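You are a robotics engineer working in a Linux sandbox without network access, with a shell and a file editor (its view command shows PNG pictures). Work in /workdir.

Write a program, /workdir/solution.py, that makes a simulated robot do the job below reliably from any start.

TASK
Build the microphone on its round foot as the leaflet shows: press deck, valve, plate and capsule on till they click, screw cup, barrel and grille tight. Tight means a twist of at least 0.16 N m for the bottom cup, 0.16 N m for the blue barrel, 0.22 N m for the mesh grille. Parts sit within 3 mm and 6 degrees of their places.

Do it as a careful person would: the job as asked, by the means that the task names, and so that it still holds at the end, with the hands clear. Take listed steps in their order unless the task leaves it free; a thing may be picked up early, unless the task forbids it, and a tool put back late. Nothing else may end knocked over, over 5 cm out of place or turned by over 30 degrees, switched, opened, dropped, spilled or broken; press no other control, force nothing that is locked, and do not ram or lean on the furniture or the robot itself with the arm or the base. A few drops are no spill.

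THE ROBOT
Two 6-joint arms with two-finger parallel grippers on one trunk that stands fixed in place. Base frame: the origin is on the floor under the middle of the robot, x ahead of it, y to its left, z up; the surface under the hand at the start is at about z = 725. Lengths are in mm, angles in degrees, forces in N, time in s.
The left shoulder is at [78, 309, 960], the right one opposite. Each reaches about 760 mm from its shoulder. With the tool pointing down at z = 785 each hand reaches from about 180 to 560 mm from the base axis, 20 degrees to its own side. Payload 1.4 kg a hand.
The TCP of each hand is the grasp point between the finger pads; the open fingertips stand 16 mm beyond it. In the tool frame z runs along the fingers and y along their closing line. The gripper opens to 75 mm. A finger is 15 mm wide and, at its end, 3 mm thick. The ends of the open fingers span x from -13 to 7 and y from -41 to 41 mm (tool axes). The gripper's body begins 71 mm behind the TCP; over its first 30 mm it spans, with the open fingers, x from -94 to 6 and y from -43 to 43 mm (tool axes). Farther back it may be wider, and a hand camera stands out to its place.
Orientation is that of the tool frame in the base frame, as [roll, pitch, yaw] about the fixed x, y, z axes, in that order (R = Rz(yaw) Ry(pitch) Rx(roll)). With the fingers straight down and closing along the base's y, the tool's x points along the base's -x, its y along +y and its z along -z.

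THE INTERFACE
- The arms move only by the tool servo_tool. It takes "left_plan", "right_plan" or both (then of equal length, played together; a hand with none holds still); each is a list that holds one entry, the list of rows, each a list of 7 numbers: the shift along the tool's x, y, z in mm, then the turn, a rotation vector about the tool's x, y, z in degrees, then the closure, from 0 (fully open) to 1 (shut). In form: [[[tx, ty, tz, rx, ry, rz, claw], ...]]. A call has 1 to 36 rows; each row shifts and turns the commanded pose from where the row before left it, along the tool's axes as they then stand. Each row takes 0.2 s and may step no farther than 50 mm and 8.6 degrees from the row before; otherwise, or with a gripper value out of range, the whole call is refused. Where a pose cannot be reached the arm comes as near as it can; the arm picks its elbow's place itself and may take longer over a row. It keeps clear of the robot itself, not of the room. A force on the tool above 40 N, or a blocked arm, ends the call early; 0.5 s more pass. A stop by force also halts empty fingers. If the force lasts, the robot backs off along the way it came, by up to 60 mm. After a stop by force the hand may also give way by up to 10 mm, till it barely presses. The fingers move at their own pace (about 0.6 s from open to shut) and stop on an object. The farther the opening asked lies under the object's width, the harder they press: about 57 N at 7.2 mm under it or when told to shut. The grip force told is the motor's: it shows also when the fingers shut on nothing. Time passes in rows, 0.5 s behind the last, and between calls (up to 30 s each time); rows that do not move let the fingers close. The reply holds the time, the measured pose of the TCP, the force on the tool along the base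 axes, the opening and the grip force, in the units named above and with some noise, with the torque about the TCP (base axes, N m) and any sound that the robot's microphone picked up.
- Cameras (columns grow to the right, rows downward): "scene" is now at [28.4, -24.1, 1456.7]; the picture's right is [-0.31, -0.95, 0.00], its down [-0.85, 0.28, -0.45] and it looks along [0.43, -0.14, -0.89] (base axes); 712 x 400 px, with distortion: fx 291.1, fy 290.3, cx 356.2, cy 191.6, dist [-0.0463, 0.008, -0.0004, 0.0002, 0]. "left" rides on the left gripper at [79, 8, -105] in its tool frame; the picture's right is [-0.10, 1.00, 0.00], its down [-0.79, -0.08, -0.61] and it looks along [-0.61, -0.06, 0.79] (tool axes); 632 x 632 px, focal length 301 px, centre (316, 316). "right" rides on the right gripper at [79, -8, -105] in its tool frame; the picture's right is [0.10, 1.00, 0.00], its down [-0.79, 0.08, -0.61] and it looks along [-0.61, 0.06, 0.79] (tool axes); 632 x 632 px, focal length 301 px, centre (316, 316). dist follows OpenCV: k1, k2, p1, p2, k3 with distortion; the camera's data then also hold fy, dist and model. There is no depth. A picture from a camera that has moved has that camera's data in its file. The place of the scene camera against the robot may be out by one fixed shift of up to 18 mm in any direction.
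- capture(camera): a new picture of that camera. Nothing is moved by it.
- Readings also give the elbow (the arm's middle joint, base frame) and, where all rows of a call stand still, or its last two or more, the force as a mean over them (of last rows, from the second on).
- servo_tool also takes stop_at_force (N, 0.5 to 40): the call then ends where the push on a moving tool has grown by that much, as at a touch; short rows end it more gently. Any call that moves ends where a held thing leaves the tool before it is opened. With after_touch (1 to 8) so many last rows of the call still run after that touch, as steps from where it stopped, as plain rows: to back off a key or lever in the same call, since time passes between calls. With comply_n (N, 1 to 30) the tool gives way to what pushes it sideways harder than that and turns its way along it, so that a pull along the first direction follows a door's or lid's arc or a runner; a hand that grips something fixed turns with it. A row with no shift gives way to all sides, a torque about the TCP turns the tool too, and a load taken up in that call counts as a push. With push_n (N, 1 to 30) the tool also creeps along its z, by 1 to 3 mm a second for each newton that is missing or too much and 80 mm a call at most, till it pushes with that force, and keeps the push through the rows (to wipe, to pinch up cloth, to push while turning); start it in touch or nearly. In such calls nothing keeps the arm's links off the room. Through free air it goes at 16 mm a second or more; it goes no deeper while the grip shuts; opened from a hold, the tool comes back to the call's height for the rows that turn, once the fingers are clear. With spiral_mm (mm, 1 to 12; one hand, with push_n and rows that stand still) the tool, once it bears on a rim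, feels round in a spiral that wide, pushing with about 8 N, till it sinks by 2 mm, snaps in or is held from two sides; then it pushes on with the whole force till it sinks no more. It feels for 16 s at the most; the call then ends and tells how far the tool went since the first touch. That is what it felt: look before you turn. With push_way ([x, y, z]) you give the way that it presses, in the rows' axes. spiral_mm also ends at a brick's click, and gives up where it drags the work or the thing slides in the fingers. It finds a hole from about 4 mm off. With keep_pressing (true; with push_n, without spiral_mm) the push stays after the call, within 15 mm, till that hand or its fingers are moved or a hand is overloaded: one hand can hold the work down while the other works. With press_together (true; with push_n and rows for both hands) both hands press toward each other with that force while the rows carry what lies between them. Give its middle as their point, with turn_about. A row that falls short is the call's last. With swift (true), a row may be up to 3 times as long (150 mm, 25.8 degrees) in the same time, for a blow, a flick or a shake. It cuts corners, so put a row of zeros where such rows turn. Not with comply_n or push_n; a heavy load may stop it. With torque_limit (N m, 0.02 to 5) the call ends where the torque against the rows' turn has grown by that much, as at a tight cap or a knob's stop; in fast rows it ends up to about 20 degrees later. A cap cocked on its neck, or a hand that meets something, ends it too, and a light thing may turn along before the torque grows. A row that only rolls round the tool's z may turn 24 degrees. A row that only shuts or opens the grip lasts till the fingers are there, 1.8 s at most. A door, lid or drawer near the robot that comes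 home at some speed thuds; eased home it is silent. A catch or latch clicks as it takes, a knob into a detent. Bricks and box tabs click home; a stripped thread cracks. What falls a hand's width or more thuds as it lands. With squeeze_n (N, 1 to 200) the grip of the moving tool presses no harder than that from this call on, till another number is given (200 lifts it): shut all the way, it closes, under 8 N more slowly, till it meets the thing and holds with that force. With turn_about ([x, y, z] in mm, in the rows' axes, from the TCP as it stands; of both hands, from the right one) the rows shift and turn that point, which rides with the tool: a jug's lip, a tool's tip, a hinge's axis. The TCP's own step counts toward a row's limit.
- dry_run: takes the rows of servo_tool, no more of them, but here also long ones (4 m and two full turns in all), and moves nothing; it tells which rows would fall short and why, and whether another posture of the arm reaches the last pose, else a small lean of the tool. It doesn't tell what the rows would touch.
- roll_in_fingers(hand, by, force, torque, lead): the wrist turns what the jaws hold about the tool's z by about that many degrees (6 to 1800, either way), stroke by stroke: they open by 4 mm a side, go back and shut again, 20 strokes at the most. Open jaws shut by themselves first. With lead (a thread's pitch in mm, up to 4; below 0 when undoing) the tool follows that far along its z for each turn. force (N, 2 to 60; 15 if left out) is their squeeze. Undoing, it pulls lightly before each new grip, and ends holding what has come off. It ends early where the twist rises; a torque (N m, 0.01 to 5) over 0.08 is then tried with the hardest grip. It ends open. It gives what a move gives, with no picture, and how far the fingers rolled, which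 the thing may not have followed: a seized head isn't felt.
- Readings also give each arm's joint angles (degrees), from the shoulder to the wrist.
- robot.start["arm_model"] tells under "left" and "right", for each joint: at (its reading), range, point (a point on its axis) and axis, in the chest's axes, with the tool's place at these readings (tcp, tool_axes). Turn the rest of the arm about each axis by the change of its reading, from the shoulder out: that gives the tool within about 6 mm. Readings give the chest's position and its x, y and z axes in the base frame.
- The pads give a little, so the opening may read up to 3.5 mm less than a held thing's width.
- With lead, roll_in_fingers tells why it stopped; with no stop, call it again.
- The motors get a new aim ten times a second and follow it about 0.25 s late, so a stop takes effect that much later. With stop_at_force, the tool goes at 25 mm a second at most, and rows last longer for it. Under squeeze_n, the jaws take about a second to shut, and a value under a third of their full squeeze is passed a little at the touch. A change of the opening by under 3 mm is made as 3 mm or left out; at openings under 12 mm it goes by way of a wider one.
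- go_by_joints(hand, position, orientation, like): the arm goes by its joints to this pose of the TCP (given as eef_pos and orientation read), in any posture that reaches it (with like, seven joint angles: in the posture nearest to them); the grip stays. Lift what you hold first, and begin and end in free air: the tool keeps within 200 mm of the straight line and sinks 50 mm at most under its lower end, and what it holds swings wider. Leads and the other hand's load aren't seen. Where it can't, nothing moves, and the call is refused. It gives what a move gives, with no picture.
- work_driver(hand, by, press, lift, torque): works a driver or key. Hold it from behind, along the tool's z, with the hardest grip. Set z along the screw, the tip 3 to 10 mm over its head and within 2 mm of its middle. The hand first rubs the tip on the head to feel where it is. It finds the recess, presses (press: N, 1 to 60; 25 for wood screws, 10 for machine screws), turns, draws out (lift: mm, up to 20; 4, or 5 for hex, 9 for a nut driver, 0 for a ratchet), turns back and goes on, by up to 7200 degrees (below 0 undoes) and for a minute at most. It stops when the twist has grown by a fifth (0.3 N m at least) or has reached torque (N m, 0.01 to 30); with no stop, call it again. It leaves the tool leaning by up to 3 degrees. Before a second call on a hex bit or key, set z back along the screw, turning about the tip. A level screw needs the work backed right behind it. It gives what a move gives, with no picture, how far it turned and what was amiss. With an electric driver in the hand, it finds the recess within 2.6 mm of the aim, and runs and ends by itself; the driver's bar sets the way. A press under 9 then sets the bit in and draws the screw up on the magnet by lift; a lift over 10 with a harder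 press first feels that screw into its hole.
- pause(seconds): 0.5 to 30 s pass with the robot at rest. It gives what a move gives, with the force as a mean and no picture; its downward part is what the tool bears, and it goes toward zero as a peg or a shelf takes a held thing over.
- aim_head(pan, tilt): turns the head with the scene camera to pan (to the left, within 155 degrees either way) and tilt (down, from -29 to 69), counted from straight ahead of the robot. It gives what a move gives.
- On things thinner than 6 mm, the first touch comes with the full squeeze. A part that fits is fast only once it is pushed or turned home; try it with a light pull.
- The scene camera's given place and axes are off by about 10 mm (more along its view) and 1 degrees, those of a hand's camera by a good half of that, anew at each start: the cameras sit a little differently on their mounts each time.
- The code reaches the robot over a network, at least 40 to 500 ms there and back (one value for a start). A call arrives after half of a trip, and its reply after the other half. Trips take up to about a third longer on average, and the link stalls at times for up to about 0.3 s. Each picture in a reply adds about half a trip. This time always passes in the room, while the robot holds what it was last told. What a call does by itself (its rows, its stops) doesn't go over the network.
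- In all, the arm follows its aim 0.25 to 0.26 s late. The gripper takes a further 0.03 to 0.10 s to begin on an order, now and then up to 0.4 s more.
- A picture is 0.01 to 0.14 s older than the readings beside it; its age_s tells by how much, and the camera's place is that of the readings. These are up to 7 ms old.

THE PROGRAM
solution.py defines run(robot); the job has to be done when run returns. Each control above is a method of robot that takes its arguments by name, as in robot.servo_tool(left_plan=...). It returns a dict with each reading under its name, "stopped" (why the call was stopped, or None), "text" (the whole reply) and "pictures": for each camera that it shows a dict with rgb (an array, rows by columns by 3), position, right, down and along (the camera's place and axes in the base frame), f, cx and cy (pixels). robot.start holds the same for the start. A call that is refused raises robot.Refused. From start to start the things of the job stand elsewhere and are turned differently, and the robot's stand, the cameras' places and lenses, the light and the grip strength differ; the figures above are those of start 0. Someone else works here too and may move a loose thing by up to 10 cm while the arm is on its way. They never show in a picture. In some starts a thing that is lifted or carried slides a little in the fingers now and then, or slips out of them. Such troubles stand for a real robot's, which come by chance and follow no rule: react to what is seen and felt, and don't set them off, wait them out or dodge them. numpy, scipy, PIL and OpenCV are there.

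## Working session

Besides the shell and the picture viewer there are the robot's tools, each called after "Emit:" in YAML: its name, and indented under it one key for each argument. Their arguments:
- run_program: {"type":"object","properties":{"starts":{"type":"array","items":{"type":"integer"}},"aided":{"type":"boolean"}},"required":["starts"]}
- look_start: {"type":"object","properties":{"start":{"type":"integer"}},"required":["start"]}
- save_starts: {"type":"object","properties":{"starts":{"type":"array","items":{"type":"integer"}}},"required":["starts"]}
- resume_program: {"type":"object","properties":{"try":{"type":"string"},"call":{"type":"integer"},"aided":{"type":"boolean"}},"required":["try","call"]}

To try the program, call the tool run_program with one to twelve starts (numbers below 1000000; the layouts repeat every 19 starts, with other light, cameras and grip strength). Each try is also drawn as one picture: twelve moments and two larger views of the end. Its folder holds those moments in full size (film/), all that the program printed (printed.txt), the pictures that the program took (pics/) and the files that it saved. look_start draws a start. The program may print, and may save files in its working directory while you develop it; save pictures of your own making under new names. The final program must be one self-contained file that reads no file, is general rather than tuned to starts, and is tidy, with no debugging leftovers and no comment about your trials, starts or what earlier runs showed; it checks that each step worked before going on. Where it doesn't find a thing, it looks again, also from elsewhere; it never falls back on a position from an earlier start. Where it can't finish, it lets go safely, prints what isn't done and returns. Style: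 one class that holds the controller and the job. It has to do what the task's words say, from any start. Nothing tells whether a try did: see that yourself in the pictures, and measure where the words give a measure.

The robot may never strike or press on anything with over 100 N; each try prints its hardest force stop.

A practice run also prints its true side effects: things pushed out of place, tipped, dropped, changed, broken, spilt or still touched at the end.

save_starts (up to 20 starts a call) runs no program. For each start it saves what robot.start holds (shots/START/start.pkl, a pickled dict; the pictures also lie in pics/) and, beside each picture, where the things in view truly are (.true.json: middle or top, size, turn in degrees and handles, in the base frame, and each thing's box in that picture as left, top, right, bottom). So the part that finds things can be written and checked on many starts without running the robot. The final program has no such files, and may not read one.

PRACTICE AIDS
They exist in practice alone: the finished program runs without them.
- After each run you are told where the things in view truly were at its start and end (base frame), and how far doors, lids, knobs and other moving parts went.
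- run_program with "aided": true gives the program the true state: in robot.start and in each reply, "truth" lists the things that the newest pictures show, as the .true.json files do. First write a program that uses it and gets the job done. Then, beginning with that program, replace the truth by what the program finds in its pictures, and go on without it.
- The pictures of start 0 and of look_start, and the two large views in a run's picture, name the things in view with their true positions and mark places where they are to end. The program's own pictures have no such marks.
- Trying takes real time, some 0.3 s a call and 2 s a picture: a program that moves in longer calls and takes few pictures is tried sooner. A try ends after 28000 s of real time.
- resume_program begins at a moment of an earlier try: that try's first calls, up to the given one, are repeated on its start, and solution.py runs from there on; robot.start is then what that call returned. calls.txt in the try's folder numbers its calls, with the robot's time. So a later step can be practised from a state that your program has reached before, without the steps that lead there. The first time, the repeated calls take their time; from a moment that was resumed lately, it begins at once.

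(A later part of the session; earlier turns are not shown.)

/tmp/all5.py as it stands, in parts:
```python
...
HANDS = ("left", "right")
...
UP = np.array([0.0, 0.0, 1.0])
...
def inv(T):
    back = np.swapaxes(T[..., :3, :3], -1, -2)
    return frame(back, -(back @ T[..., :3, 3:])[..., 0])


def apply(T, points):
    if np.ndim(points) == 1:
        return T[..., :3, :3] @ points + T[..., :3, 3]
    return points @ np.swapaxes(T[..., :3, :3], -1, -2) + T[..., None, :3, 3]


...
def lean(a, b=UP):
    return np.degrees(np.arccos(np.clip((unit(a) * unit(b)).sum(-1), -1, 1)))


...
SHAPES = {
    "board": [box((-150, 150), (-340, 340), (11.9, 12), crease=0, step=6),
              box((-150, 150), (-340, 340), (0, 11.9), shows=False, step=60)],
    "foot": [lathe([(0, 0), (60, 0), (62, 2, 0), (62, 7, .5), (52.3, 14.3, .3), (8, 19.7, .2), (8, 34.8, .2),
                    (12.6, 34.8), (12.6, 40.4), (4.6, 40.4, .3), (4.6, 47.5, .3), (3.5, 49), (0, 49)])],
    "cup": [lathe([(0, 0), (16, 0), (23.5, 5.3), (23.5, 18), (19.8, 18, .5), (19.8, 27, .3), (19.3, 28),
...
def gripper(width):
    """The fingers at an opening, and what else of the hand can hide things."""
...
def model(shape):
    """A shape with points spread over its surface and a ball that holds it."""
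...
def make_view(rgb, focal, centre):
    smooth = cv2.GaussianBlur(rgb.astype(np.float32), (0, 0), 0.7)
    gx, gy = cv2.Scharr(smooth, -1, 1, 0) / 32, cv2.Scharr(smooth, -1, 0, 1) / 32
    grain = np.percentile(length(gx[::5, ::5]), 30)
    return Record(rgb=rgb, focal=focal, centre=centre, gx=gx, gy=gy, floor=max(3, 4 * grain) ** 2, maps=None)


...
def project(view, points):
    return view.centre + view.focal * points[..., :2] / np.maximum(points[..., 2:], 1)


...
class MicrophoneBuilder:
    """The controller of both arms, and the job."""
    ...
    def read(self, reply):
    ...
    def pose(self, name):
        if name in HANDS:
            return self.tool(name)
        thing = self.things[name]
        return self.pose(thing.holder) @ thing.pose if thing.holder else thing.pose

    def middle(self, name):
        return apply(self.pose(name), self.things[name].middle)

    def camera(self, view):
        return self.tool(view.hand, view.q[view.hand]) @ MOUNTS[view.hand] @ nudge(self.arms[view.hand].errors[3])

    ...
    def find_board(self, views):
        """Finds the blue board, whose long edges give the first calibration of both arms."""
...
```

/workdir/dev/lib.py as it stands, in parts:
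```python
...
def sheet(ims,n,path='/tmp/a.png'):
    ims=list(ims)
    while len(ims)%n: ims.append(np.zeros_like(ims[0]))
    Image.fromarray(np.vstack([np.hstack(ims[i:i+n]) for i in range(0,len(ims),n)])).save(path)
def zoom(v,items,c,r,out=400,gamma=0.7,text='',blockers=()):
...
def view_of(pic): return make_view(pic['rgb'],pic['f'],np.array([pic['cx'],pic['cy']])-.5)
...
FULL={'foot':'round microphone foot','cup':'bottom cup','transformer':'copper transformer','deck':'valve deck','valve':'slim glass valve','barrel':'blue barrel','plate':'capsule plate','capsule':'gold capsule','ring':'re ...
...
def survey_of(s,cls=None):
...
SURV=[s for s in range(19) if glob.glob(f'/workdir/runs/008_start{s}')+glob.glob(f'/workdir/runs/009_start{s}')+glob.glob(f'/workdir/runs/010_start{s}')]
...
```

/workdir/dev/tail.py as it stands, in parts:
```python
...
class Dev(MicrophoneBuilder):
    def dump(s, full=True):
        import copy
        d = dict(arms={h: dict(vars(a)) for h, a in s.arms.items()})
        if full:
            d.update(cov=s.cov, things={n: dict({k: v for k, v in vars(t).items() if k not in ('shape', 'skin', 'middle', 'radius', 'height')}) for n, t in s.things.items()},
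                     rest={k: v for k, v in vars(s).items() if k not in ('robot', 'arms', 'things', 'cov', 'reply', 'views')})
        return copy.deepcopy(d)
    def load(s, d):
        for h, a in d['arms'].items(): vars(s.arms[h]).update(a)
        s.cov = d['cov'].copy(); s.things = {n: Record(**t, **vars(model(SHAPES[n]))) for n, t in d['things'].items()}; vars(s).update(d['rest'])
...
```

```bash
cd /workdir; grep -n "" runs/015_start8/printed.txt | sed -n '/deck_held/,$p' | cut -c1-220 | head -150
```

```text
133:== deck_held call 193 t 350.4
134:   watch right True 0.4s dist 274 slope 7 bearing 90 q [ -2.    30.03  30.36  27.65  51.17 -25.  ]
135:   look 195 l left 0.80/8/0.0 grill 0.39/42/0.0! foot 0.85/3/0.5 cup 0.53/2/0.2 trans 0.73/3/0.2 deck 0.41/2/1.5
136:   look 196 r right 0.92/0/0.0 winds 0.13/7/0.0! grill 0.15/1/0.0! foot 0.69/2/0.2 cup 0.60/1/0.1 trans 0.65/1/0.0 deck 0.58/22/2.0
137:   look 198 l left 0.80/6/0.0 grill 0.22/19/0.0! foot 0.87/15/0.7 cup 0.55/5/0.3 trans 0.79/3/0.2 deck 0.41/4/0.0
138:   look 199 r right 0.92/0/0.0 winds 0.14/5/0.0! grill 0.18/2/0.0! foot 0.69/2/0.1 cup 0.60/1/0.1 trans 0.63/0/0.0 deck 0.50/28/0.0!
139:   settle l 2 calls miss 2.12 -> 0.53 [-0.16  1.18 -2.59] t 362.2
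140:   rel dipped deck [ 0.12 -0.18 12.5 ] tilt [ 0.51 -0.49] t 363.9 F [0.5 0.6 2.6] [0.01, 0.06, -0.07] w 37.7
141:   rel entered deck [-0.59  0.48  1.34] tilt [ 0.29 -0.44] t 366.1 F [-0.1 -0.2  1.7] [0.04, 0.09, -0.01] w 37.7
142:   rel pre-wiggle deck [-0.48  0.03  0.68] tilt [-0.05  0.09] t 368.9 F [ 1.2 -1.5  5.6] [0.09, 0.01, -0.01] w 37.7
143:   rel wiggled deck [-0.52  0.5   0.4 ] tilt [-0.04 -0.05] t 373.2 F [-1.   0.6  6.5] [-0.01, 0.06, -0.01] w 37.7
144:   rel lean 7 deck [-0.58  0.38 -0.11] tilt [-0.04 -0.05] t 374.1 F [ 1.  -0.8  9.9] [0.05, 0.12, -0.03] w 37.7
145:   rel lean 10 deck [-0.97  0.04 -0.62] tilt [-0.04 -0.05] t 375.0 F [ 0.5  1.  11.3] [-0.01, 0.09, -0.02] w 37.7
146:   rel lean 13 deck [-0.69  0.36 -1.42] tilt [0.03 0.03] t 376.0 F [ 0.5 -0.7 16.9] [0.03, 0.18, 0.0] w 37.7
147:   rel lean 16 deck [-0.81  0.24 -1.72] tilt [-0.04 -0.05] t 376.9 F [ 1.7 -2.5 20.3] [0.06, 0.24, 0.01] w 37.7
148:   ! 211 servo_tool 377.8 None {'heard': 'snap'}
149:   rel lean 19 deck [-1.18 -0.14 -2.35] tilt [0.16 0.18] t 377.8 F [ 2.3 -0.2 21.5] [-0.03, 0.62, -0.08] w 37.7
150:   rel lean 22 deck [-1.28 -0.56 -3.09] tilt [0.48 0.57] t 378.6 F [ 1.2  0.9 23.7] [-0.07, 0.6, -0.1] w 37.6
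151:   rel lean 25 deck [-1.37 -0.58 -3.6 ] tilt [0.48 0.57] t 379.5 F [ 1.3  1.3 27.5] [-0.1, 0.63, -0.02] w 37.6
152:   rel lean 28 deck [-2.89  0.59 -5.89] tilt [0.98 0.54] t 380.4 F [ 0.1  0.4 29.7] [-0.13, 0.54, -0.07] w 37.6
153:   rel lean 31 deck [-4.71  1.63 -8.88] tilt [1.43 0.3 ] t 381.3 F [-0.1  1.7 31.7] [-0.12, 0.55, -0.05] w 37.6
154:   grip l (50.8,) 50.6 0.1 t 385.1
155:   grip l (50.8,) 50.6 0.0 t 386.0
156:   look 220 l left 0.87/1/0.0 grill 0.35/42/0.0! foot 0.85/7/0.8 cup 0.51/6/0.2 deck 0.40/6/1.3
157:   look 221 r right 0.92/0/0.0 winds 0.11/2/0.0! grill 0.17/2/0.0! foot 0.70/1/0.1 cup 0.60/1/0.1 deck 0.49/19/0.5
158:   rel left deck [-0.67  0.04  0.22] tilt [1.55 2.49] t 387.9
159:   truth deck [282.0, -31.0, 808.0] yaw -17.0 tilt 0 [793.0, 823.0] {} | est [282.16 -33.96 809.25] tilt 2.7
160:   truth foot [282.0, -31.0, 749.0] yaw -61.0 tilt 0 [725.0, 774.0] {} | est [282.35 -34.07 749.49] tilt 0.4
161:== deck_done call 221 t 387.9
162:   plan valve 11.8s left rank 1 slant 98 steep 7 open 40 cost 26 -> LIE 258,240
163:   look 223 l left 0.88/1/0.0 card 0.24/10/0.0! valve 0.33/7/4.3
164:   look 225 l left 0.89/1/0.0 valve 0.36/2/0.5
165:   settle l 2 calls miss 4.22 -> 2.61 [-2.44  0.88  0.36] t 411.5
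166:   settle l 6 calls miss 2.87 -> 1.58 [-0.86  0.36 -1.83] t 421.0
167:   grip l (0, 30) 16.9 25.5 t 422.9
168:   look 238 l left 0.73/11/0.0 valve 0.39/2/2.6
169:   look 240 l left 0.78/12/0.0 barre 0.10/2/0.0! card 0.64/15/1.5 valve 0.41/0/0.7
170:   settle l 2 calls miss 3.00 -> 1.46 [ 1.34 -0.11  0.8 ] t 434.6
171:   grip l (33.8,) 33.5 0.1 t 437.7
172:   look 247 l left 0.86/5/0.0 barre 0.10/5/0.0! card 0.64/4/0.7 valve 0.38/13/0.7
173:   plan valve 0.6s left rank 1 slant 68 steep 23 open 40 cost 22 fit
174:   look 249 l left 0.88/1/0.0 barre 0.12/3/0.0! card 0.59/18/1.8 valve 0.37/5/2.4
175:   look 251 l left 0.84/1/0.0 barre 0.15/2/0.0! card 0.63/62/0.0! valve 0.38/8/1.7
176:   settle l 2 calls miss 3.44 -> 2.32 [ 2.15 -0.82 -0.49] t 450.9
177:   settle l 6 calls miss 3.72 -> 2.16 [ 0.4  -0.17 -3.03] t 460.5
178:   grip l (0, 30) 17.1 30.1 t 462.6
179:   look 264 l left 0.79/14/0.0 barre 0.13/1/0.0! card 0.56/19/2.1 valve 0.41/9/3.6
180:   truth valve [275.0, 227.0, 787.0] yaw 33.0 tilt 91 [776.0, 798.0] {} | est [271.18 225.48 791.71] tilt 86.6
181:== valve_held call 264 t 464.7
182:   watch right True 0.5s dist 216 slope 3 bearing 111 q [  9.24  12.26  53.57  -6.55  68.44 -68.32]
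183:   look 267 l left 0.65/16/0.0 grill 0.29/29/0.0! foot 0.72/6/3.4 cup 0.56/2/0.2 deck 0.43/16/0.4 valve 0.34/2/0.5
184:   look 268 r right 0.78/1/0.0 foot 0.68/3/1.4 cup 0.55/3/0.2 deck 0.52/10/0.3 valve 0.43/7/1.4
185:   look 270 l left 0.73/15/0.0 grill 0.27/33/0.0! foot 0.77/19/1.7 cup 0.46/9/0.2 deck 0.45/13/0.1 valve 0.36/9/0.2
186:   look 271 r right 0.79/1/0.0 foot 0.68/13/0.4 cup 0.57/8/0.2 deck 0.56/8/0.1 valve 0.40/13/0.1
187:   settle l 2 calls miss 6.84 -> 0.46 [-1.21  1.26 -5.74] t 482.1
188:   rel dipped valve [ 0.04 -0.89  7.7 ] tilt [-0.25  0.7 ] t 483.8 F [0.6 0.2 3.2] [0.05, 0.02, 0.01] w 16.9
189:   rel pre-wiggle valve [ 0.09 -0.92  5.3 ] tilt [-0.13  0.71] t 486.1 F [-4.3  6.7  7.2] [0.13, 0.06, 0.05] w 16.9
190:   rel wiggled valve [-0.12 -1.56  5.37] tilt [0.02 1.13] t 490.3 F [-3.3  5.8  6.8] [0.08, -0.01, 0.04] w 16.9
191:   look 278 l left 0.76/9/0.0 grill 0.29/31/0.0! foot 0.73/12/1.2 cup 0.51/2/0.1 deck 0.45/5/0.1 valve 0.42/7/0.1
192:   look 279 r right 0.78/1/0.0 foot 0.67/5/0.3 cup 0.55/2/0.1 deck 0.51/2/0.0 valve 0.42/9/0.6
193:   look 281 l left 0.63/11/0.0 grill 0.35/43/0.0! foot 0.67/33/0.0! cup 0.48/47/0.0! deck 0.39/24/0.8 valve 0.32/23/0.2
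194:   look 282 r right 0.78/1/0.0 foot 0.68/1/0.1 cup 0.56/1/0.1 deck 0.48/3/0.1 valve 0.47/8/0.5
195:   settle l 8 calls miss 3.18 -> 0.78 [-2.31  1.45 -5.8 ] t 507.0
196:   rel dipped valve [0.41 0.09 6.52] tilt [-0.07  0.35] t 508.7 F [-2.6  1.7  1.8] [0.01, -0.05, 0.06] w 16.8
197:   rel pre-wiggle valve [-1.27 -1.65  5.66] tilt [0.05 0.88] t 510.8 F [-0.3  5.7  8.7] [0.12, 0.06, 0.05] w 16.8
198:   rel wiggled valve [-1.55 -1.92  5.75] tilt [-0.58  1.37] t 515.1 F [-1.8  5.   7.5] [0.11, 0.02, 0.03] w 16.8
199:   look 295 l left 0.72/6/0.0 grill 0.27/35/0.0! foot 0.67/10/1.1 cup 0.50/1/0.2 deck 0.48/8/0.4 valve 0.41/9/0.1
200:   look 296 r right 0.78/1/0.0 foot 0.68/1/0.2 cup 0.57/2/0.1 deck 0.52/11/0.0 valve 0.41/3/0.2
201:   look 298 l left 0.73/9/0.0 grill 0.27/27/0.0! foot 0.66/9/0.4 cup 0.44/15/0.2 deck 0.49/5/0.1 valve 0.31/14/0.1
202:   look 299 r right 0.77/1/0.0 foot 0.68/0/0.0 cup 0.57/2/0.1 deck 0.54/7/0.0 valve 0.40/3/0.1
203:   settle l 3 calls miss 4.07 -> 0.07 [-1.53  1.26 -5.35] t 524.9
204:   rel dipped valve [1.67 0.05 6.87] tilt [-0.06 -0.11] t 526.5 F [-3.6  1.3  3.1] [0.02, 0.01, 0.06] w 16.8
205:   rel pre-wiggle valve [-0.31 -1.84  6.35] tilt [0.07 1.02] t 528.6 F [0.3 6.9 9.4] [0.17, 0.01, 0.05] w 16.8
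206:   rel wiggled valve [-0.67 -2.25  6.39] tilt [0.03 1.32] t 532.9 F [-1.2  4.2  6. ] [0.05, -0.03, 0.1] w 16.8
207:   look 307 l left 0.71/5/0.0 grill 0.27/16/0.0! foot 0.73/13/1.4 cup 0.51/3/0.2 deck 0.48/4/0.1 valve 0.33/6/0.1
208:   look 308 r right 0.76/1/0.0 foot 0.68/0/0.1 cup 0.58/1/0.1 deck 0.54/2/0.0 valve 0.41/3/0.3
209:   look 310 l left 0.77/9/0.0 grill 0.26/36/0.0! foot 0.68/13/0.4 cup 0.46/21/0.3 deck 0.44/10/0.2 valve 0.34/13/0.0
210:   look 311 r right 0.76/3/0.0 foot 0.67/1/0.1 cup 0.56/2/0.0 deck 0.51/3/0.0 valve 0.44/5/0.2
211:   settle l 8 calls miss 2.77 -> 1.35 [-2.51  1.64 -5.13] t 549.5
212:   rel dipped valve [-1.49 -0.05  6.23] tilt [ 0.3  -0.25] t 551.2 F [-1.6  1.9  3.1] [0.07, 0.01, 0.04] w 16.8
213:   rel pre-wiggle valve [-0.8  -0.7   5.39] tilt [0.04 1.13] t 553.3 F [-0.2  4.4  7.6] [0.11, -0.01, 0.03] w 16.8
214:   rel wiggled valve [-0.79 -0.72  5.11] tilt [-0.02  1.73] t 557.6 F [-1.5  2.8  6.6] [0.11, 0.0, 0.04] w 16.8
215:   look 324 l left 0.80/6/0.0 grill 0.28/23/0.0! foot 0.73/9/1.1 cup 0.50/2/0.2 deck 0.43/2/0.1 valve 0.33/8/0.0
216:   look 325 r right 0.77/3/0.0 foot 0.68/0/0.1 cup 0.56/2/0.1 deck 0.52/4/0.0 valve 0.45/7/0.5
217:   look 327 l left 0.78/8/0.0 grill 0.22/22/0.0! foot 0.62/24/0.5 cup 0.49/19/0.3 deck 0.39/10/0.2 valve 0.33/7/0.0
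218:   look 328 r right 0.77/1/0.0 foot 0.68/0/0.0 cup 0.56/2/0.1 deck 0.53/2/0.0 valve 0.48/4/0.1
219:   settle l 2 calls miss 2.19 -> 0.56 [-0.43  0.98 -3.11] t 566.7
220:   rel dipped valve [-0.81  1.31  5.55] tilt [ 0.08 -0.72] t 568.4 F [-3.   2.5  1.9] [0.02, 0.02, 0.02] w 16.8
221:   rel pre-wiggle valve [-1.52  0.36  5.3 ] tilt [0.53 0.7 ] t 570.5 F [1.  6.  7.4] [0.14, 0.02, 0.08] w 16.8
222:   rel wiggled valve [-1.49  0.28  5.19] tilt [0.51 1.21] t 574.8 F [0.3 4.5 7.5] [0.13, 0.01, 0.02] w 16.8
223:   look 335 l left 0.78/5/0.0 grill 0.28/26/0.0! foot 0.72/5/0.7 cup 0.48/2/0.2 deck 0.44/4/0.1 valve 0.32/9/0.0
224:   look 336 r right 0.76/1/0.0 foot 0.68/1/0.1 cup 0.55/3/0.1 deck 0.52/2/0.0 valve 0.41/2/0.1
225:   look 338 l left 0.83/5/0.0 grill 0.27/24/0.0! foot 0.61/47/0.0! cup 0.45/39/0.0! deck 0.43/24/0.5 valve 0.40/3/0.0
226:   look 339 r right 0.77/1/0.0 foot 0.68/0/0.0 cup 0.55/2/0.1 deck 0.52/3/0.0 valve 0.45/20/0.4
227:   settle l 8 calls miss 6.64 -> 1.45 [-3.31  2.41 -8.98] t 591.5
228:   rel dipped valve [ 0.8  -1.43  7.08] tilt [0.12 0.67] t 593.2 F [-1.8  1.   2.3] [-0.01, 0.01, 0.01] w 16.8
229:   rel pre-wiggle valve [-0.31 -3.27  6.35] tilt [-0.37  1.29] t 595.5 F [-1.   4.8  7.9] [0.12, 0.03, 0.0] w 16.8
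230:   rel wiggled valve [-0.39 -3.34  6.49] tilt [-0.74  1.53] t 599.8 F [-0.2  2.7  6.1] [0.1, 0.08, 0.03] w 16.8
231:Traceback (most recent call last):
232:  File "solution.py", line 1518, in run
233:    job(b)
234:    ~~~^^^
235:  File "solution.py", line 1532, in job
236:    b.fit(name); b.fitted.append(name); b.mark(name + '_done')
237:    ~~~~~^^^^^^
238:  File "solution.py", line 1340, in fit
239:    self.enter(name)
240:    ~~~~~~~~~~^^^^^^
241:  File "solution.py", line 1489, in enter
242:    def enter(s, name): MicrophoneBuilder.enter(s, name); s.rel(name, 'entered')
243:                        ~~~~~~~~~~~~~~~~~~~~~~~^^^^^^^^^
244:  File "solution.py", line 1276, in enter
245:    raise RuntimeError(f"the {name} doesn't go in")
246:RuntimeError: the valve doesn't go in
```

```bash
cd /workdir; cat > /tmp/v1.py <<'E'
exec(open('/workdir/dev/lib.py').read())
def shots(run, calls, name, r=45, out=450, overlay=True, gamma=.7, at=None):
    L=pickle.load(open(glob.glob(f'/workdir/runs/{run}*/log.pkl')[0],'rb'))
    return L
L=pickle.load(open('/workdir/runs/015_start8/log.pkl','rb'))
ims=[]
for c in (267,268,278,279):
    n,k,o,st=L[c]; print(c,n,k)
    pic=o['pictures'][k['camera']]
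    t=[t for t in o['truth'] if t['name']==FULL['deck']]
    print([(t['name'],t['centre'],t['yaw'],t['tilt'],t['size'],t['foot_top_z']) for t in o['truth'] if t['name'] in (FULL['deck'],FULL['valve'])])
    b=t[0]['box']; cx,cy=(b[0]+b[2])/2,(b[1]+b[3])/2
    v=view_of(pic); ims.append(zoom(v,[],(cx,cy+8),55,600))
sheet(ims,2)
E
python /tmp/v1.py
```

```text
267 capture {'camera': 'left'}
[('valve deck', [282.0, -31.0, 808.0], -17.0, 0, [39.0, 39.0, 30.0], [793.0, 823.0]), ('slim glass valve', [280.0, -34.0, 856.0], 71.0, 176, [18.0, 18.0, 42.0], [834.0, 878.0])]Traceback (most recent call last):
  File "/tmp/v1.py", line 12, in <module>
    b=t[0]['box']; cx,cy=(b[0]+b[2])/2,(b[1]+b[3])/2
      ~~~~^^^^^^^
KeyError: 'box'
```

```bash
cd /workdir; for s in 0 5; do echo "--- $s"; grep -n "" runs/015_start$s/printed.txt | sed -n '/deck_held/,/deck_done/p' | grep -v look | cut -c1-200; done; python - <<'E'
import pickle
L=pickle.load(open('/workdir/runs/015_start8/log.pkl','rb'))
print(L[211][2]['text'])
E
```

```text
--- 0
147:== deck_held call 216 t 375.8
148:   watch right True 0.3s dist 276 slope 4 bearing 81 q [  0.65   2.36  63.71   3.22  64.28 -54.15]
153:   settle l 1 calls miss 3.05 -> 0.29 [-0.83  1.02 -4.03] t 385.0
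154:   rel dipped deck [ 0.25 -0.15 11.59] tilt [ 0.14 -0.15] t 386.7 F [ 0.1 -0.6  1.8] [0.03, 0.05, 0.01] w 37.7
155:   rel entered deck [-0.04 -2.08  3.83] tilt [-0.26  0.36] t 388.7 F [ 0.  -0.4  1.5] [0.06, 0.0, 0.0] w 37.7
156:   rel pre-wiggle deck [ 1.02  0.43 -0.06] tilt [-0.48  0.32] t 391.2 F [-1.5 -0.4  4.7] [-0.04, 0.01, 0.01] w 37.7
157:   rel wiggled deck [ 0.32 -0.01 -0.44] tilt [-0.2   0.57] t 395.4 F [-0.4 -0.3  5.9] [-0.07, 0.05, 0.01] w 37.4
158:   rel lean 7 deck [ 0.73  0.34 -1.25] tilt [-0.33  0.5 ] t 396.2 F [-1.9  1.2  7.7] [-0.04, 0.07, -0.03] w 37.4
159:   rel lean 10 deck [ 0.82  0.2  -1.84] tilt [-0.23  0.48] t 397.1 F [-0.4 -0.2 10.6] [-0.01, 0.04, -0.03] w 37.4
160:   rel lean 13 deck [ 0.95  0.19 -2.74] tilt [-0.23  0.48] t 397.9 F [-0.5 -0.5 13.8] [-0.01, 0.09, 0.02] w 37.4
161:   rel lean 16 deck [ 0.69  0.11 -3.18] tilt [0.15 0.38] t 398.7 F [-2.   1.3 17.1] [-0.06, -0.01, 0.01] w 37.4
162:   rel lean 19 deck [ 0.58  0.06 -3.57] tilt [0.25 0.35] t 399.5 F [-0.3 -1.3 19.5] [0.0, -0.01, -0.01] w 37.4
163:   rel lean 22 deck [ 0.65  0.14 -4.46] tilt [0.25 0.36] t 400.4 F [-1.5 -1.7 24.1] [0.0, -0.05, 0.04] w 37.4
164:   rel lean 25 deck [-1.61  0.68 -5.66] tilt [0.63 0.26] t 401.2 F [ 0.1 -3.1 25.5] [0.07, 0.0, -0.03] w 37.4
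165:   rel lean 28 deck [-1.56  0.62 -6.26] tilt [0.63 0.26] t 402.0 F [-1.  -2.2 27.7] [0.08, -0.12, 0.01] w 37.4
166:   ! 237 servo_tool 403.1 None {'heard': 'snap'}
167:   rel lean 31 deck [ -3.09   1.06 -10.24] tilt [ 1.02 -0.17] t 403.1 F [-0.9 -2.8 30.3] [0.11, -0.29, 0.01] w 37.4
168:   ! 239 servo_tool 405.9 None {'heard': 'pop'}
169:   grip l (50.8,) 50.3 0.0 t 405.9
170:   grip l (50.8,) 50.3 0.1 t 406.7
173:   rel left deck [ 0.7  -1.36  1.96] tilt [-0.18  2.17] t 408.6
174:   truth deck [288.0, -21.0, 809.0] yaw -37.0 tilt 0 [794.0, 824.0] {} | est [287.31 -27.41 810.46] tilt 2.4
175:   truth foot [288.0, -21.0, 749.0] yaw -6.0 tilt 0 [725.0, 774.0] {} | est [286.98 -29.38 749.52] tilt 0.3
176:== deck_done call 243 t 408.6
--- 5
126:== deck_held call 183 t 355.3
127:   watch right True 0.4s dist 301 slope 2 bearing 91 q [ -8.3   29.8   32.91  44.67  64.75 -65.12]
132:   settle l 2 calls miss 1.61 -> 0.42 [-1.11  0.95 -3.22] t 369.5
133:   rel dipped deck [ 0.72 -0.6   9.64] tilt [0.19 0.55] t 371.4 F [-0.9  1.4  1.3] [0.03, 0.03, 0.03] w 37.3
134:   rel entered deck [-0.09  0.48  2.9 ] tilt [0.1  0.16] t 373.8 F [-0.8 -1.4  0.8] [0.04, -0.01, 0.03] w 37.3
135:   rel pre-wiggle deck [ 0.12 -0.47  0.7 ] tilt [0.02 0.27] t 376.8 F [ 0.3 -1.2  5.5] [0.09, -0.08, 0.02] w 37.3
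136:   rel wiggled deck [ 0.47 -0.81  0.72] tilt [-0.14  0.  ] t 381.4 F [-1.6  2.1  6.3] [-0.01, -0.1, 0.06] w 37.3
137:   rel lean 7 deck [ 0.37 -0.75  0.33] tilt [-0.04 -0.02] t 382.5 F [-0.3 -1.  10.4] [0.03, -0.11, 0.01] w 37.3
138:   rel lean 10 deck [ 0.16 -0.85  0.13] tilt [-0.04 -0.02] t 383.6 F [-1.3 -0.2 11.7] [0.0, -0.13, 0.02] w 37.3
139:   rel lean 13 deck [ 0.15 -0.89 -0.28] tilt [-0.02  0.08] t 384.8 F [ 0.3 -1.4 16.1] [-0.03, -0.12, 0.01] w 37.3
140:   rel lean 16 deck [ 0.57 -0.73 -0.68] tilt [-0.02  0.08] t 385.9 F [ 0.  -1.6 20.4] [0.0, -0.28, 0.06] w 37.3
141:   rel lean 19 deck [ 0.49 -0.67 -1.09] tilt [-0.02  0.08] t 387.1 F [-2.7  1.1 21.8] [0.01, -0.32, 0.01] w 37.3
142:   rel lean 22 deck [ 0.39 -0.7  -1.31] tilt [-0.12  0.1 ] t 388.2 F [-2.8  1.1 25.4] [0.0, -0.34, 0.08] w 37.3
143:   rel lean 25 deck [ 0.53 -0.7  -1.61] tilt [-0.12  0.1 ] t 389.3 F [-2.  -0.2 28.3] [0.0, -0.37, 0.06] w 37.3
144:   rel lean 28 deck [ 2.81 -1.22 -3.65] tilt [-0.51  0.18] t 390.6 F [-1.2 -0.8 30.6] [0.03, -0.4, 0.05] w 37.3
145:   rel lean 31 deck [ 4.34 -1.34 -6.83] tilt [-1.    0.29] t 391.7 F [-2.  -0.3 32.2] [0.01, -0.45, 0.01] w 37.1
146:   grip l (50.8,) 51.2 0.0 t 395.4
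147:   grip l (50.8,) 51.2 0.1 t 396.5
150:   rel left deck [ 0.42 -0.33  1.96] tilt [0.75 2.61] t 398.6
151:   truth deck [260.0, -26.0, 812.0] yaw 134.0 tilt 0 [797.0, 827.0] {} | est [259.75 -22.65 813.4 ] tilt 2.9
152:   truth foot [260.0, -26.0, 749.0] yaw -165.0 tilt 0 [725.0, 774.0] {} | est [260.7  -22.89 749.47] tilt 0.2
153:== deck_done call 211 t 398.6
time: 377.8
left_eef_pos: [279.0, -35.3, 809.8]
left_orientation: [-179.5, 1.5, 120.6]
left_force: [2.3, -0.2, 21.5]
left_torque: [-0.03, 0.62, -0.08]
left_gripper_width: 37.7
left_gripper_force: 60.1
left_joint angles: [56.9, 44.6, 0.0, 81.7, 52.2, 89.4, -2.5]
left_elbow: [172.0, 128.0, 1148.0]
right_eef_pos: [356.0, -192.4, 811.2]
right_orientation: [132.2, 21.1, -165.5]
right_force: [0.6, 0.7, 0.0]
right_torque: [0.01, 0.01, -0.01]
right_gripper_width: 75.0
right_gripper_force: 0.0
right_joint angles: [-2.0, 30.0, 0.0, 120.4, 27.6, 38.9, -25.0]
right_elbow: [211.9, -305.0, 1188.9]
left joints allow a turn about the tool's z of: [120.0, -120.0]
chest position: [-0.3, 0.0, 960.0]
chest axes: [[1.0, 0.0, 0.0001], [0.0, 1.0, 0.0], [-0.0001, 0.0, 1.0]]
head pan, tilt: [-6.7, 52.9]
heard: snap
```

```bash
cd /workdir; cat >> dev/lib.py <<'E'
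def load_log(run): return pickle.load(open(glob.glob(f'/workdir/runs/{run}*/log.pkl')[0],'rb'))
def state_at(L,c,base=0):
    """builder with the state just before capture c, and the view"""
    n,k,o,st=L[c-base]
    prev=[x for x in L[:c-base] if 'left_eef_pos' in x[2]]
    b=MicrophoneBuilder.__new__(MicrophoneBuilder); b.arms={h:Record(**a) for h,a in st['arms'].items()}
    b.cov=st['cov'].copy(); b.things={n:Record(**t,**vars(model(SHAPES[n]))) for n,t in st['things'].items()}; vars(b).update(st['rest'])
    v=b.view_of(k['camera'],o['pictures'][k['camera']]); return b,v,o
def shot(L,c,name,mm=40,out=450,over=(),base=0,dz=0,gamma=.7):
    b,v,o=state_at(L,c,base); back=inv(b.camera(v)); p=apply(back,b.middle(name)+UP*dz)
    return zoom(v,[(b.things[n].shape,back@b.pose(n)) for n in over],project(v,p),mm*v.focal/p[2],out,gamma,text=str(c))
E
cat > /tmp/v1.py <<'E'
exec(open('/workdir/dev/lib.py').read())
L=load_log('015_start8')
sheet([shot(L,c,'valve',40,600,dz=dz) for c,dz in ((267,-10),(268,-10),(225,0),(251,0))],2)
E
python /tmp/v1.py
```

```text
(no output)
```

View /tmp/a.png

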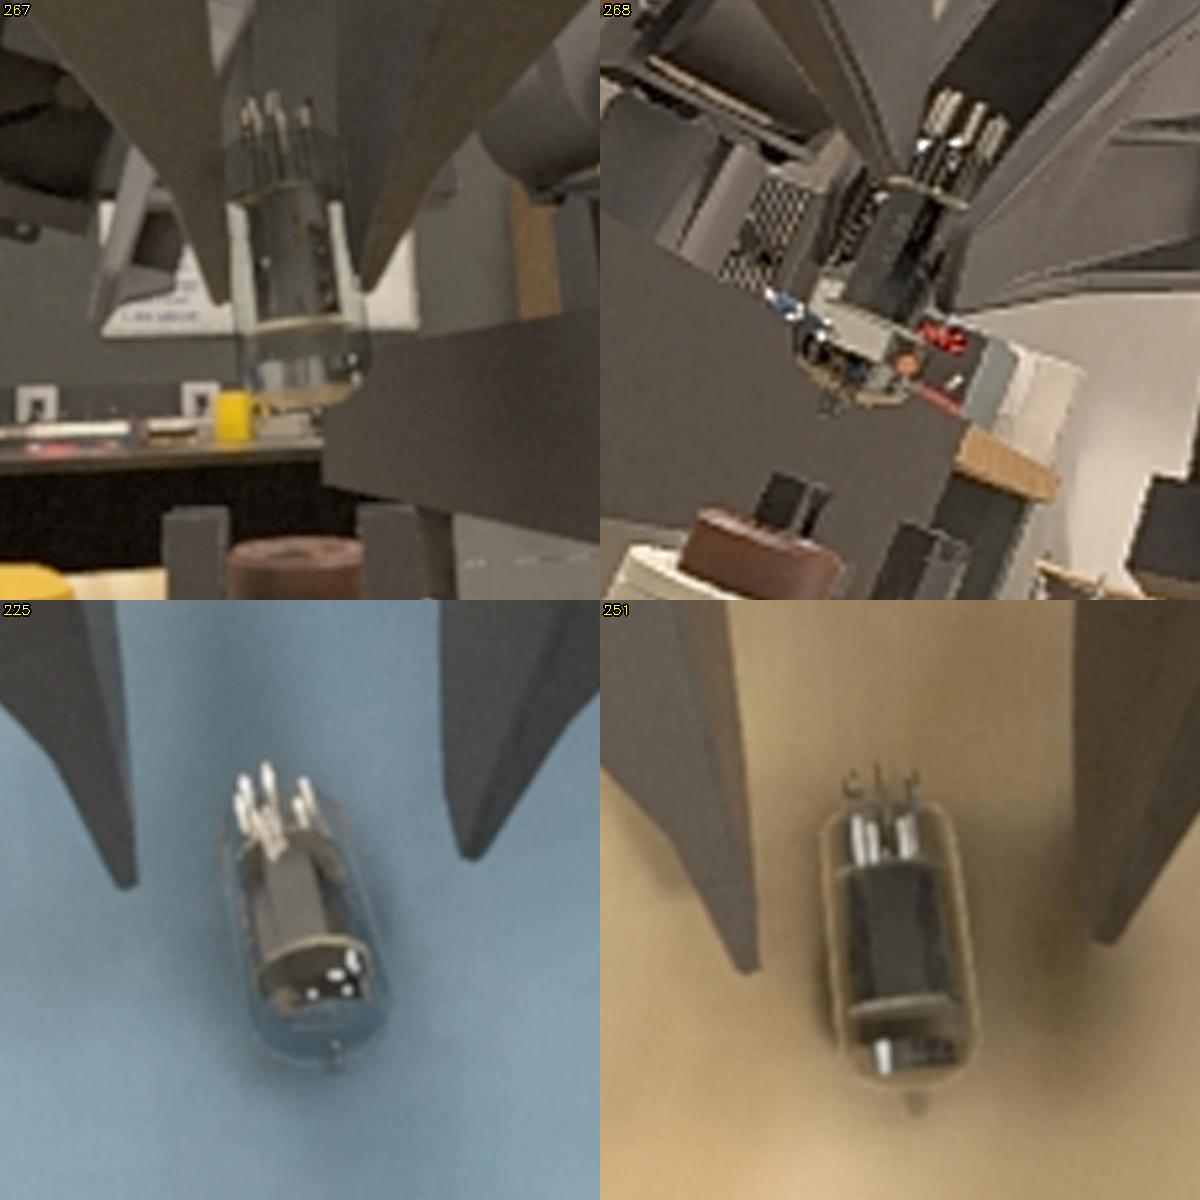

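```bash
cd /workdir; cat > /tmp/v1.py <<'E'
exec(open('/workdir/dev/lib.py').read())
ims=[]
for s,cs in ((8,(198,199)),(0,None),(5,None)):
    L=load_log(f'015_start{s}'); M=pickle.load(open(f'/workdir/runs/015_start{s}/marks.pkl','rb'))
    c0=M['deck_held']['call']; c1=M['deck_done']['call']
    caps=[c for c in range(c0,c1+1) if L[c][0]=='capture']
    b,v,o=state_at(L,caps[3]); g=inv(b.things['deck'].pose)
    print(s,'tips',apply(g,np.array([(x,y,16.) for x in (-6,6) for y in (-19,19)])).round(1).tolist(),'slant',lean(-g[:3,2]))
    for c in range(caps[3]+1,c1-1):
        o=L[c][2]; print(c,o['time'],o['left_eef_pos'],o['left_orientation'],o['left_force'],o['left_torque'],o.get('heard',''))
    ims+=[shot(L,caps[2],'deck',40,450,over=()),shot(L,caps[3],'deck',40,450),shot(L,caps[-1],'deck',40,450)]
sheet(ims,3)
E
python /tmp/v1.py
```

```text
8 tips [[-6.1, -20.0, 1.7], [18.3, 9.1, 2.7], [-15.3, -12.2, 1.6], [9.1, 16.8, 2.6]] slant 1.6672463879182362Traceback (most recent call last):
  File "/tmp/v1.py", line 10, in <module>
    o=L[c][2]; print(c,o['time'],o['left_eef_pos'],o['left_orientation'],o['left_force'],o['left_torque'],o.get('heard',''))
                       ~^^^^^^^^
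KeyError: 'time'
```

```bash
cd /workdir; sed -i "s/        o=L\[c\]\[2\]; print/        o=L[c][2]\n        if 'time' in o: print/" /tmp/v1.py; python /tmp/v1.py | awk 'NR<4 || /tips/ || 1' | cut -c1-150
```

```text
8 tips [[-6.1, -20.0, 1.7], [18.3, 9.1, 2.7], [-15.3, -12.2, 1.6], [9.1, 16.8, 2.6]] slant 1.6672463879182362
200 360.9 [280.5, -36.7, 827.1] [-179.6, 0.9, 120.8] [-0.1, 0.7, 1.7] [0.05, 0.05, -0.05] 
201 362.2 [280.6, -36.5, 826.6] [-179.9, 0.9, 120.7] [0.7, 0.5, 1.6] [-0.03, 0.04, -0.02] 
202 363.9 [280.5, -35.6, 824.5] [-179.8, 0.8, 120.8] [0.5, 0.6, 2.6] [0.01, 0.06, -0.07] 
203 366.1 [279.8, -35.0, 813.4] [-179.9, 1.0, 120.8] [-0.1, -0.2, 1.7] [0.04, 0.09, -0.01] 
204 367.9 [279.7, -35.4, 814.1] [-179.7, 1.7, 120.8] [3.0, -4.4, 0.0] [0.04, 0.0, 0.02] 
205 368.9 [279.7, -35.3, 812.8] [-179.7, 1.6, 120.8] [1.2, -1.5, 5.6] [0.09, 0.01, -0.01] 
206 373.2 [279.8, -34.9, 812.5] [-179.8, 1.5, 120.8] [-1.0, 0.6, 6.5] [-0.01, 0.06, -0.01] 
207 374.1 [279.7, -35.0, 812.0] [-179.8, 1.5, 120.8] [1.0, -0.8, 9.9] [0.05, 0.12, -0.03] 
208 375.0 [279.2, -35.2, 811.5] [-179.8, 1.5, 120.7] [0.5, 1.0, 11.3] [-0.01, 0.09, -0.02] 
209 376.0 [279.6, -35.0, 810.7] [-179.7, 1.5, 120.8] [0.5, -0.7, 16.9] [0.03, 0.18, 0.0] 
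210 376.9 [279.4, -35.1, 810.4] [-179.8, 1.5, 120.8] [1.7, -2.5, 20.3] [0.06, 0.24, 0.01] 
211 377.8 [279.0, -35.3, 809.8] [-179.5, 1.5, 120.6] [2.3, -0.2, 21.5] [-0.03, 0.62, -0.08] snap
212 378.6 [278.9, -35.6, 809.1] [-179.0, 1.5, 120.6] [1.2, 0.9, 23.7] [-0.07, 0.6, -0.1] 
213 379.5 [278.8, -35.6, 808.6] [-179.0, 1.5, 120.6] [1.3, 1.3, 27.5] [-0.1, 0.63, -0.02] 
214 380.4 [277.9, -34.1, 806.3] [-178.7, 1.1, 120.6] [0.1, 0.4, 29.7] [-0.13, 0.54, -0.07] 
215 381.3 [276.6, -32.7, 803.3] [-178.6, 0.6, 120.6] [-0.1, 1.7, 31.7] [-0.12, 0.55, -0.05] 
216 383.2 [279.6, -35.1, 813.0] [-178.5, 1.6, 120.7] [1.2, 1.5, -5.8] [-0.17, 0.32, -0.04] 
217 385.1 [280.4, -35.1, 812.7] [-178.4, 1.7, 120.8] [0.9, -0.4, -0.5] [0.01, 0.0, 0.01] 
218 386.0 [280.4, -35.1, 812.7] [-178.4, 1.7, 120.8] [0.3, 0.1, 1.0] [0.01, 0.02, -0.01] 
219 387.9 [279.3, -35.1, 837.6] [-178.4, 1.5, 120.9] [-0.6, 1.7, -2.2] [-0.05, -0.03, -0.02] 
0 tips [[-0.9, -19.9, 1.3], [8.6, 16.9, 1.5], [-12.5, -16.9, 1.7], [-3.0, 19.9, 1.8]] slant 1.7743686804800063
223 385.0 [280.0, -30.7, 825.8] [-178.3, 2.2, 128.4] [3.2, -3.2, -0.5] [0.04, 0.05, 0.0] 
224 386.7 [279.3, -30.1, 821.3] [-178.3, 1.8, 128.3] [0.1, -0.6, 1.8] [0.03, 0.05, 0.01] 
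225 388.7 [277.9, -31.5, 813.7] [-177.9, 2.3, 128.2] [0.0, -0.4, 1.5] [0.06, 0.0, 0.0] 
226 390.4 [280.3, -30.4, 810.6] [-177.9, 2.6, 128.4] [0.0, -1.1, 2.4] [-0.01, -0.01, 0.03] 
227 391.2 [280.3, -30.2, 809.8] [-178.0, 2.5, 128.5] [-1.5, -0.4, 4.7] [-0.04, 0.01, 0.01] 
228 395.4 [279.6, -30.1, 809.4] [-177.7, 2.3, 128.3] [-0.4, -0.3, 5.9] [-0.07, 0.05, 0.01] 
229 396.2 [280.1, -30.1, 808.6] [-177.8, 2.4, 128.3] [-1.9, 1.2, 7.7] [-0.04, 0.07, -0.03] 
230 397.1 [280.1, -30.3, 808.0] [-177.8, 2.3, 128.3] [-0.4, -0.2, 10.6] [-0.01, 0.04, -0.03] 
231 397.9 [280.2, -30.4, 807.1] [-177.8, 2.3, 128.3] [-0.5, -0.5, 13.8] [-0.01, 0.09, 0.02] 
232 398.7 [280.0, -30.4, 806.6] [-177.8, 1.9, 128.3] [-2.0, 1.3, 17.1] [-0.06, -0.01, 0.01] 
233 399.5 [279.9, -30.4, 806.2] [-177.8, 1.8, 128.3] [-0.3, -1.3, 19.5] [0.0, -0.01, -0.01] 
234 400.4 [280.0, -30.4, 805.3] [-177.8, 1.8, 128.3] [-1.5, -1.7, 24.1] [0.0, -0.05, 0.04] 
235 401.2 [278.6, -28.7, 804.0] [-177.8, 1.4, 128.2] [0.1, -3.1, 25.5] [0.07, 0.0, -0.03] 
236 402.0 [278.6, -28.8, 803.4] [-177.8, 1.4, 128.2] [-1.0, -2.2, 27.7] [0.08, -0.12, 0.01] 
237 403.1 [277.6, -27.8, 799.3] [-178.1, 0.9, 128.4] [-0.9, -2.8, 30.3] [0.11, -0.29, 0.01] snap
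238 404.9 [280.0, -30.1, 810.9] [-178.0, 2.0, 128.6] [0.2, -1.9, -3.5] [0.08, -0.32, -0.06] 
239 405.9 [279.0, -28.5, 815.0] [-178.0, 1.7, 128.6] [0.1, 0.9, -0.8] [-0.03, -0.02, 0.02] pop
240 406.7 [279.1, -28.5, 815.1] [-178.0, 1.8, 128.6] [-0.6, 0.0, -1.9] [-0.03, -0.02, -0.03] 
241 408.6 [278.7, -27.7, 840.8] [-177.9, 2.0, 128.6] [-0.6, -0.1, -2.8] [-0.03, -0.03, -0.04] 
5 tips [[-3.2, 19.6, 2.9], [-9.6, -17.9, 1.6], [8.7, 17.5, 3.0], [2.2, -19.9, 1.7]] slant 2.049906419673681
190 367.9 [266.7, -19.7, 832.6] [-177.6, -2.3, 119.1] [3.1, -4.9, -0.4] [-0.02, 0.02, 0.02] 
191 369.5 [267.4, -20.3, 832.0] [-177.6, -1.9, 119.1] [2.8, -5.0, -0.8] [0.03, 0.04, 0.02] 
192 371.4 [266.3, -18.8, 826.6] [-177.6, -2.8, 119.0] [-0.9, 1.4, 1.3] [0.03, 0.03, 0.03] 
193 373.8 [266.0, -20.2, 819.9] [-177.2, -2.8, 119.0] [-0.8, -1.4, 0.8] [0.04, -0.01, 0.03] 
194 375.7 [266.5, -19.5, 818.2] [-177.3, -2.9, 119.1] [0.5, -0.5, 4.5] [0.06, -0.04, 0.01] 
195 376.8 [266.5, -19.5, 817.7] [-177.3, -2.9, 119.1] [0.3, -1.2, 5.5] [0.09, -0.08, 0.02] 
196 381.4 [266.6, -19.0, 817.7] [-177.0, -3.0, 119.2] [-1.6, 2.1, 6.3] [-0.01, -0.1, 0.06] 
197 382.5 [266.6, -19.1, 817.3] [-177.0, -2.9, 119.1] [-0.3, -1.0, 10.4] [0.03, -0.11, 0.01] 
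198 383.6 [266.8, -19.2, 817.1] [-177.0, -2.9, 119.1] [-1.3, -0.2, 11.7] [0.0, -0.13, 0.02] 
199 384.8 [266.8, -19.2, 816.7] [-177.1, -2.9, 119.1] [0.3, -1.4, 16.1] [-0.03, -0.12, 0.01] 
200 385.9 [266.4, -19.0, 816.3] [-177.1, -2.9, 119.1] [0.0, -1.6, 20.4] [0.0, -0.28, 0.06] 
201 387.1 [266.4, -19.1, 815.9] [-177.1, -2.9, 119.1] [-2.7, 1.1, 21.8] [0.01, -0.32, 0.01] 
202 388.2 [266.5, -19.2, 815.7] [-177.1, -3.0, 119.1] [-2.8, 1.1, 25.4] [0.0, -0.34, 0.08] 
203 389.3 [266.4, -19.1, 815.4] [-177.1, -3.0, 119.1] [-2.0, -0.2, 28.3] [0.0, -0.37, 0.06] 
204 390.6 [265.3, -17.2, 813.4] [-177.1, -3.4, 119.1] [-1.2, -0.8, 30.6] [0.03, -0.4, 0.05] 
205 391.7 [264.4, -16.2, 810.3] [-177.1, -3.9, 119.1] [-2.0, -0.3, 32.2] [0.01, -0.45, 0.01] 
206 394.0 [266.6, -18.6, 819.1] [-176.8, -3.0, 119.3] [-0.3, -0.4, -1.7] [-0.04, -0.04, -0.05] 
207 395.4 [265.4, -16.7, 820.0] [-176.7, -3.5, 119.3] [-0.3, 0.5, -1.8] [0.0, -0.02, -0.04] 
208 396.5 [265.4, -16.7, 820.1] [-176.7, -3.5, 119.3] [0.0, 0.3, -1.8] [-0.02, -0.03, 0.0] 
209 398.6 [265.1, -15.1, 845.8] [-176.7, -3.8, 119.3] [-0.5, -0.1, -3.1] [0.0, -0.03, 0.0] 
```

```bash
cd /workdir; cat > /tmp/v2.py <<'E'
exec(open('/workdir/dev/lib.py').read())
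D={}
for s in SURV:
    b,views,T=survey_of(s); ok=b.find_board(views)
    for v in views: v.maps=None
    D[s]=(b,views,T)
    print(s,ok,b.things['board'].pose[:3,3],flush=True)
    import copy
    st=dict(arms={h:vars(a) for h,a in b.arms.items()},cov=b.cov,board=(b.things['board'].pose,b.things['board'].slot),views=[(v.hand,v.q,v.rgb,v.focal,v.centre) for v in views],T=T)
    pickle.dump(st,open(f'/tmp/surv{s}.pkl','wb')); del D[s]
E
python /tmp/v2.py; cat >> dev/lib.py <<'E'
def surveyed(s,cls=None):
    st=pickle.load(open(f'/tmp/surv{s}.pkl','rb')); cls=cls or MicrophoneBuilder
    b=cls.__new__(cls); b.arms={h:Record(**a) for h,a in st['arms'].items()}; b.cov=st['cov']; b.fitted=[]
    b.things={'board':Record(slot=st['board'][1],pose=st['board'][0],holder=None,lost=False,**vars(model(SHAPES['board'])))}
    views=[]
    for h,q,rgb,f,c in st['views']:
        v=make_view(rgb,f,c); v.hand,v.q,v.grippers=h,q,{k:gripper(75.) for k in HANDS}; views.append(v)
    return b,views,st['T']
E
cat > /tmp/v3.py <<'E'
exec(open('/workdir/dev/lib.py').read())
b,views,T=surveyed(3)
sheet([np.ascontiguousarray(v.rgb[::-1,::-1][100:]) for v in (views[1],views[2],views[3],views[5],views[6],views[7])],3)
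E
python /tmp/v3.py
```

```text
0 True [522.15 -39.35 725.  ]
1 True [573.25 -38.67 725.  ]
2 True [571.08  20.39 725.  ]
3 True [517.51  10.8  725.  ]
4 True [522.75 -32.7  725.  ]
5 True [523.6  -32.47 725.  ]
6 True [568.26   7.   725.  ]
7 True [518.58 -41.96 725.  ]
8 True [519.43 -35.55 725.  ]
9 True [523.84 -33.82 725.  ]
10 True [574.64 -35.06 725.  ]
11 True [521.06 -41.33 725.  ]
12 True [572.63 -38.5  725.  ]
13 True [517.15 -29.77 725.  ]
14 True [521.01 -39.46 725.  ]
15 True [522.59 -32.54 725.  ]
```

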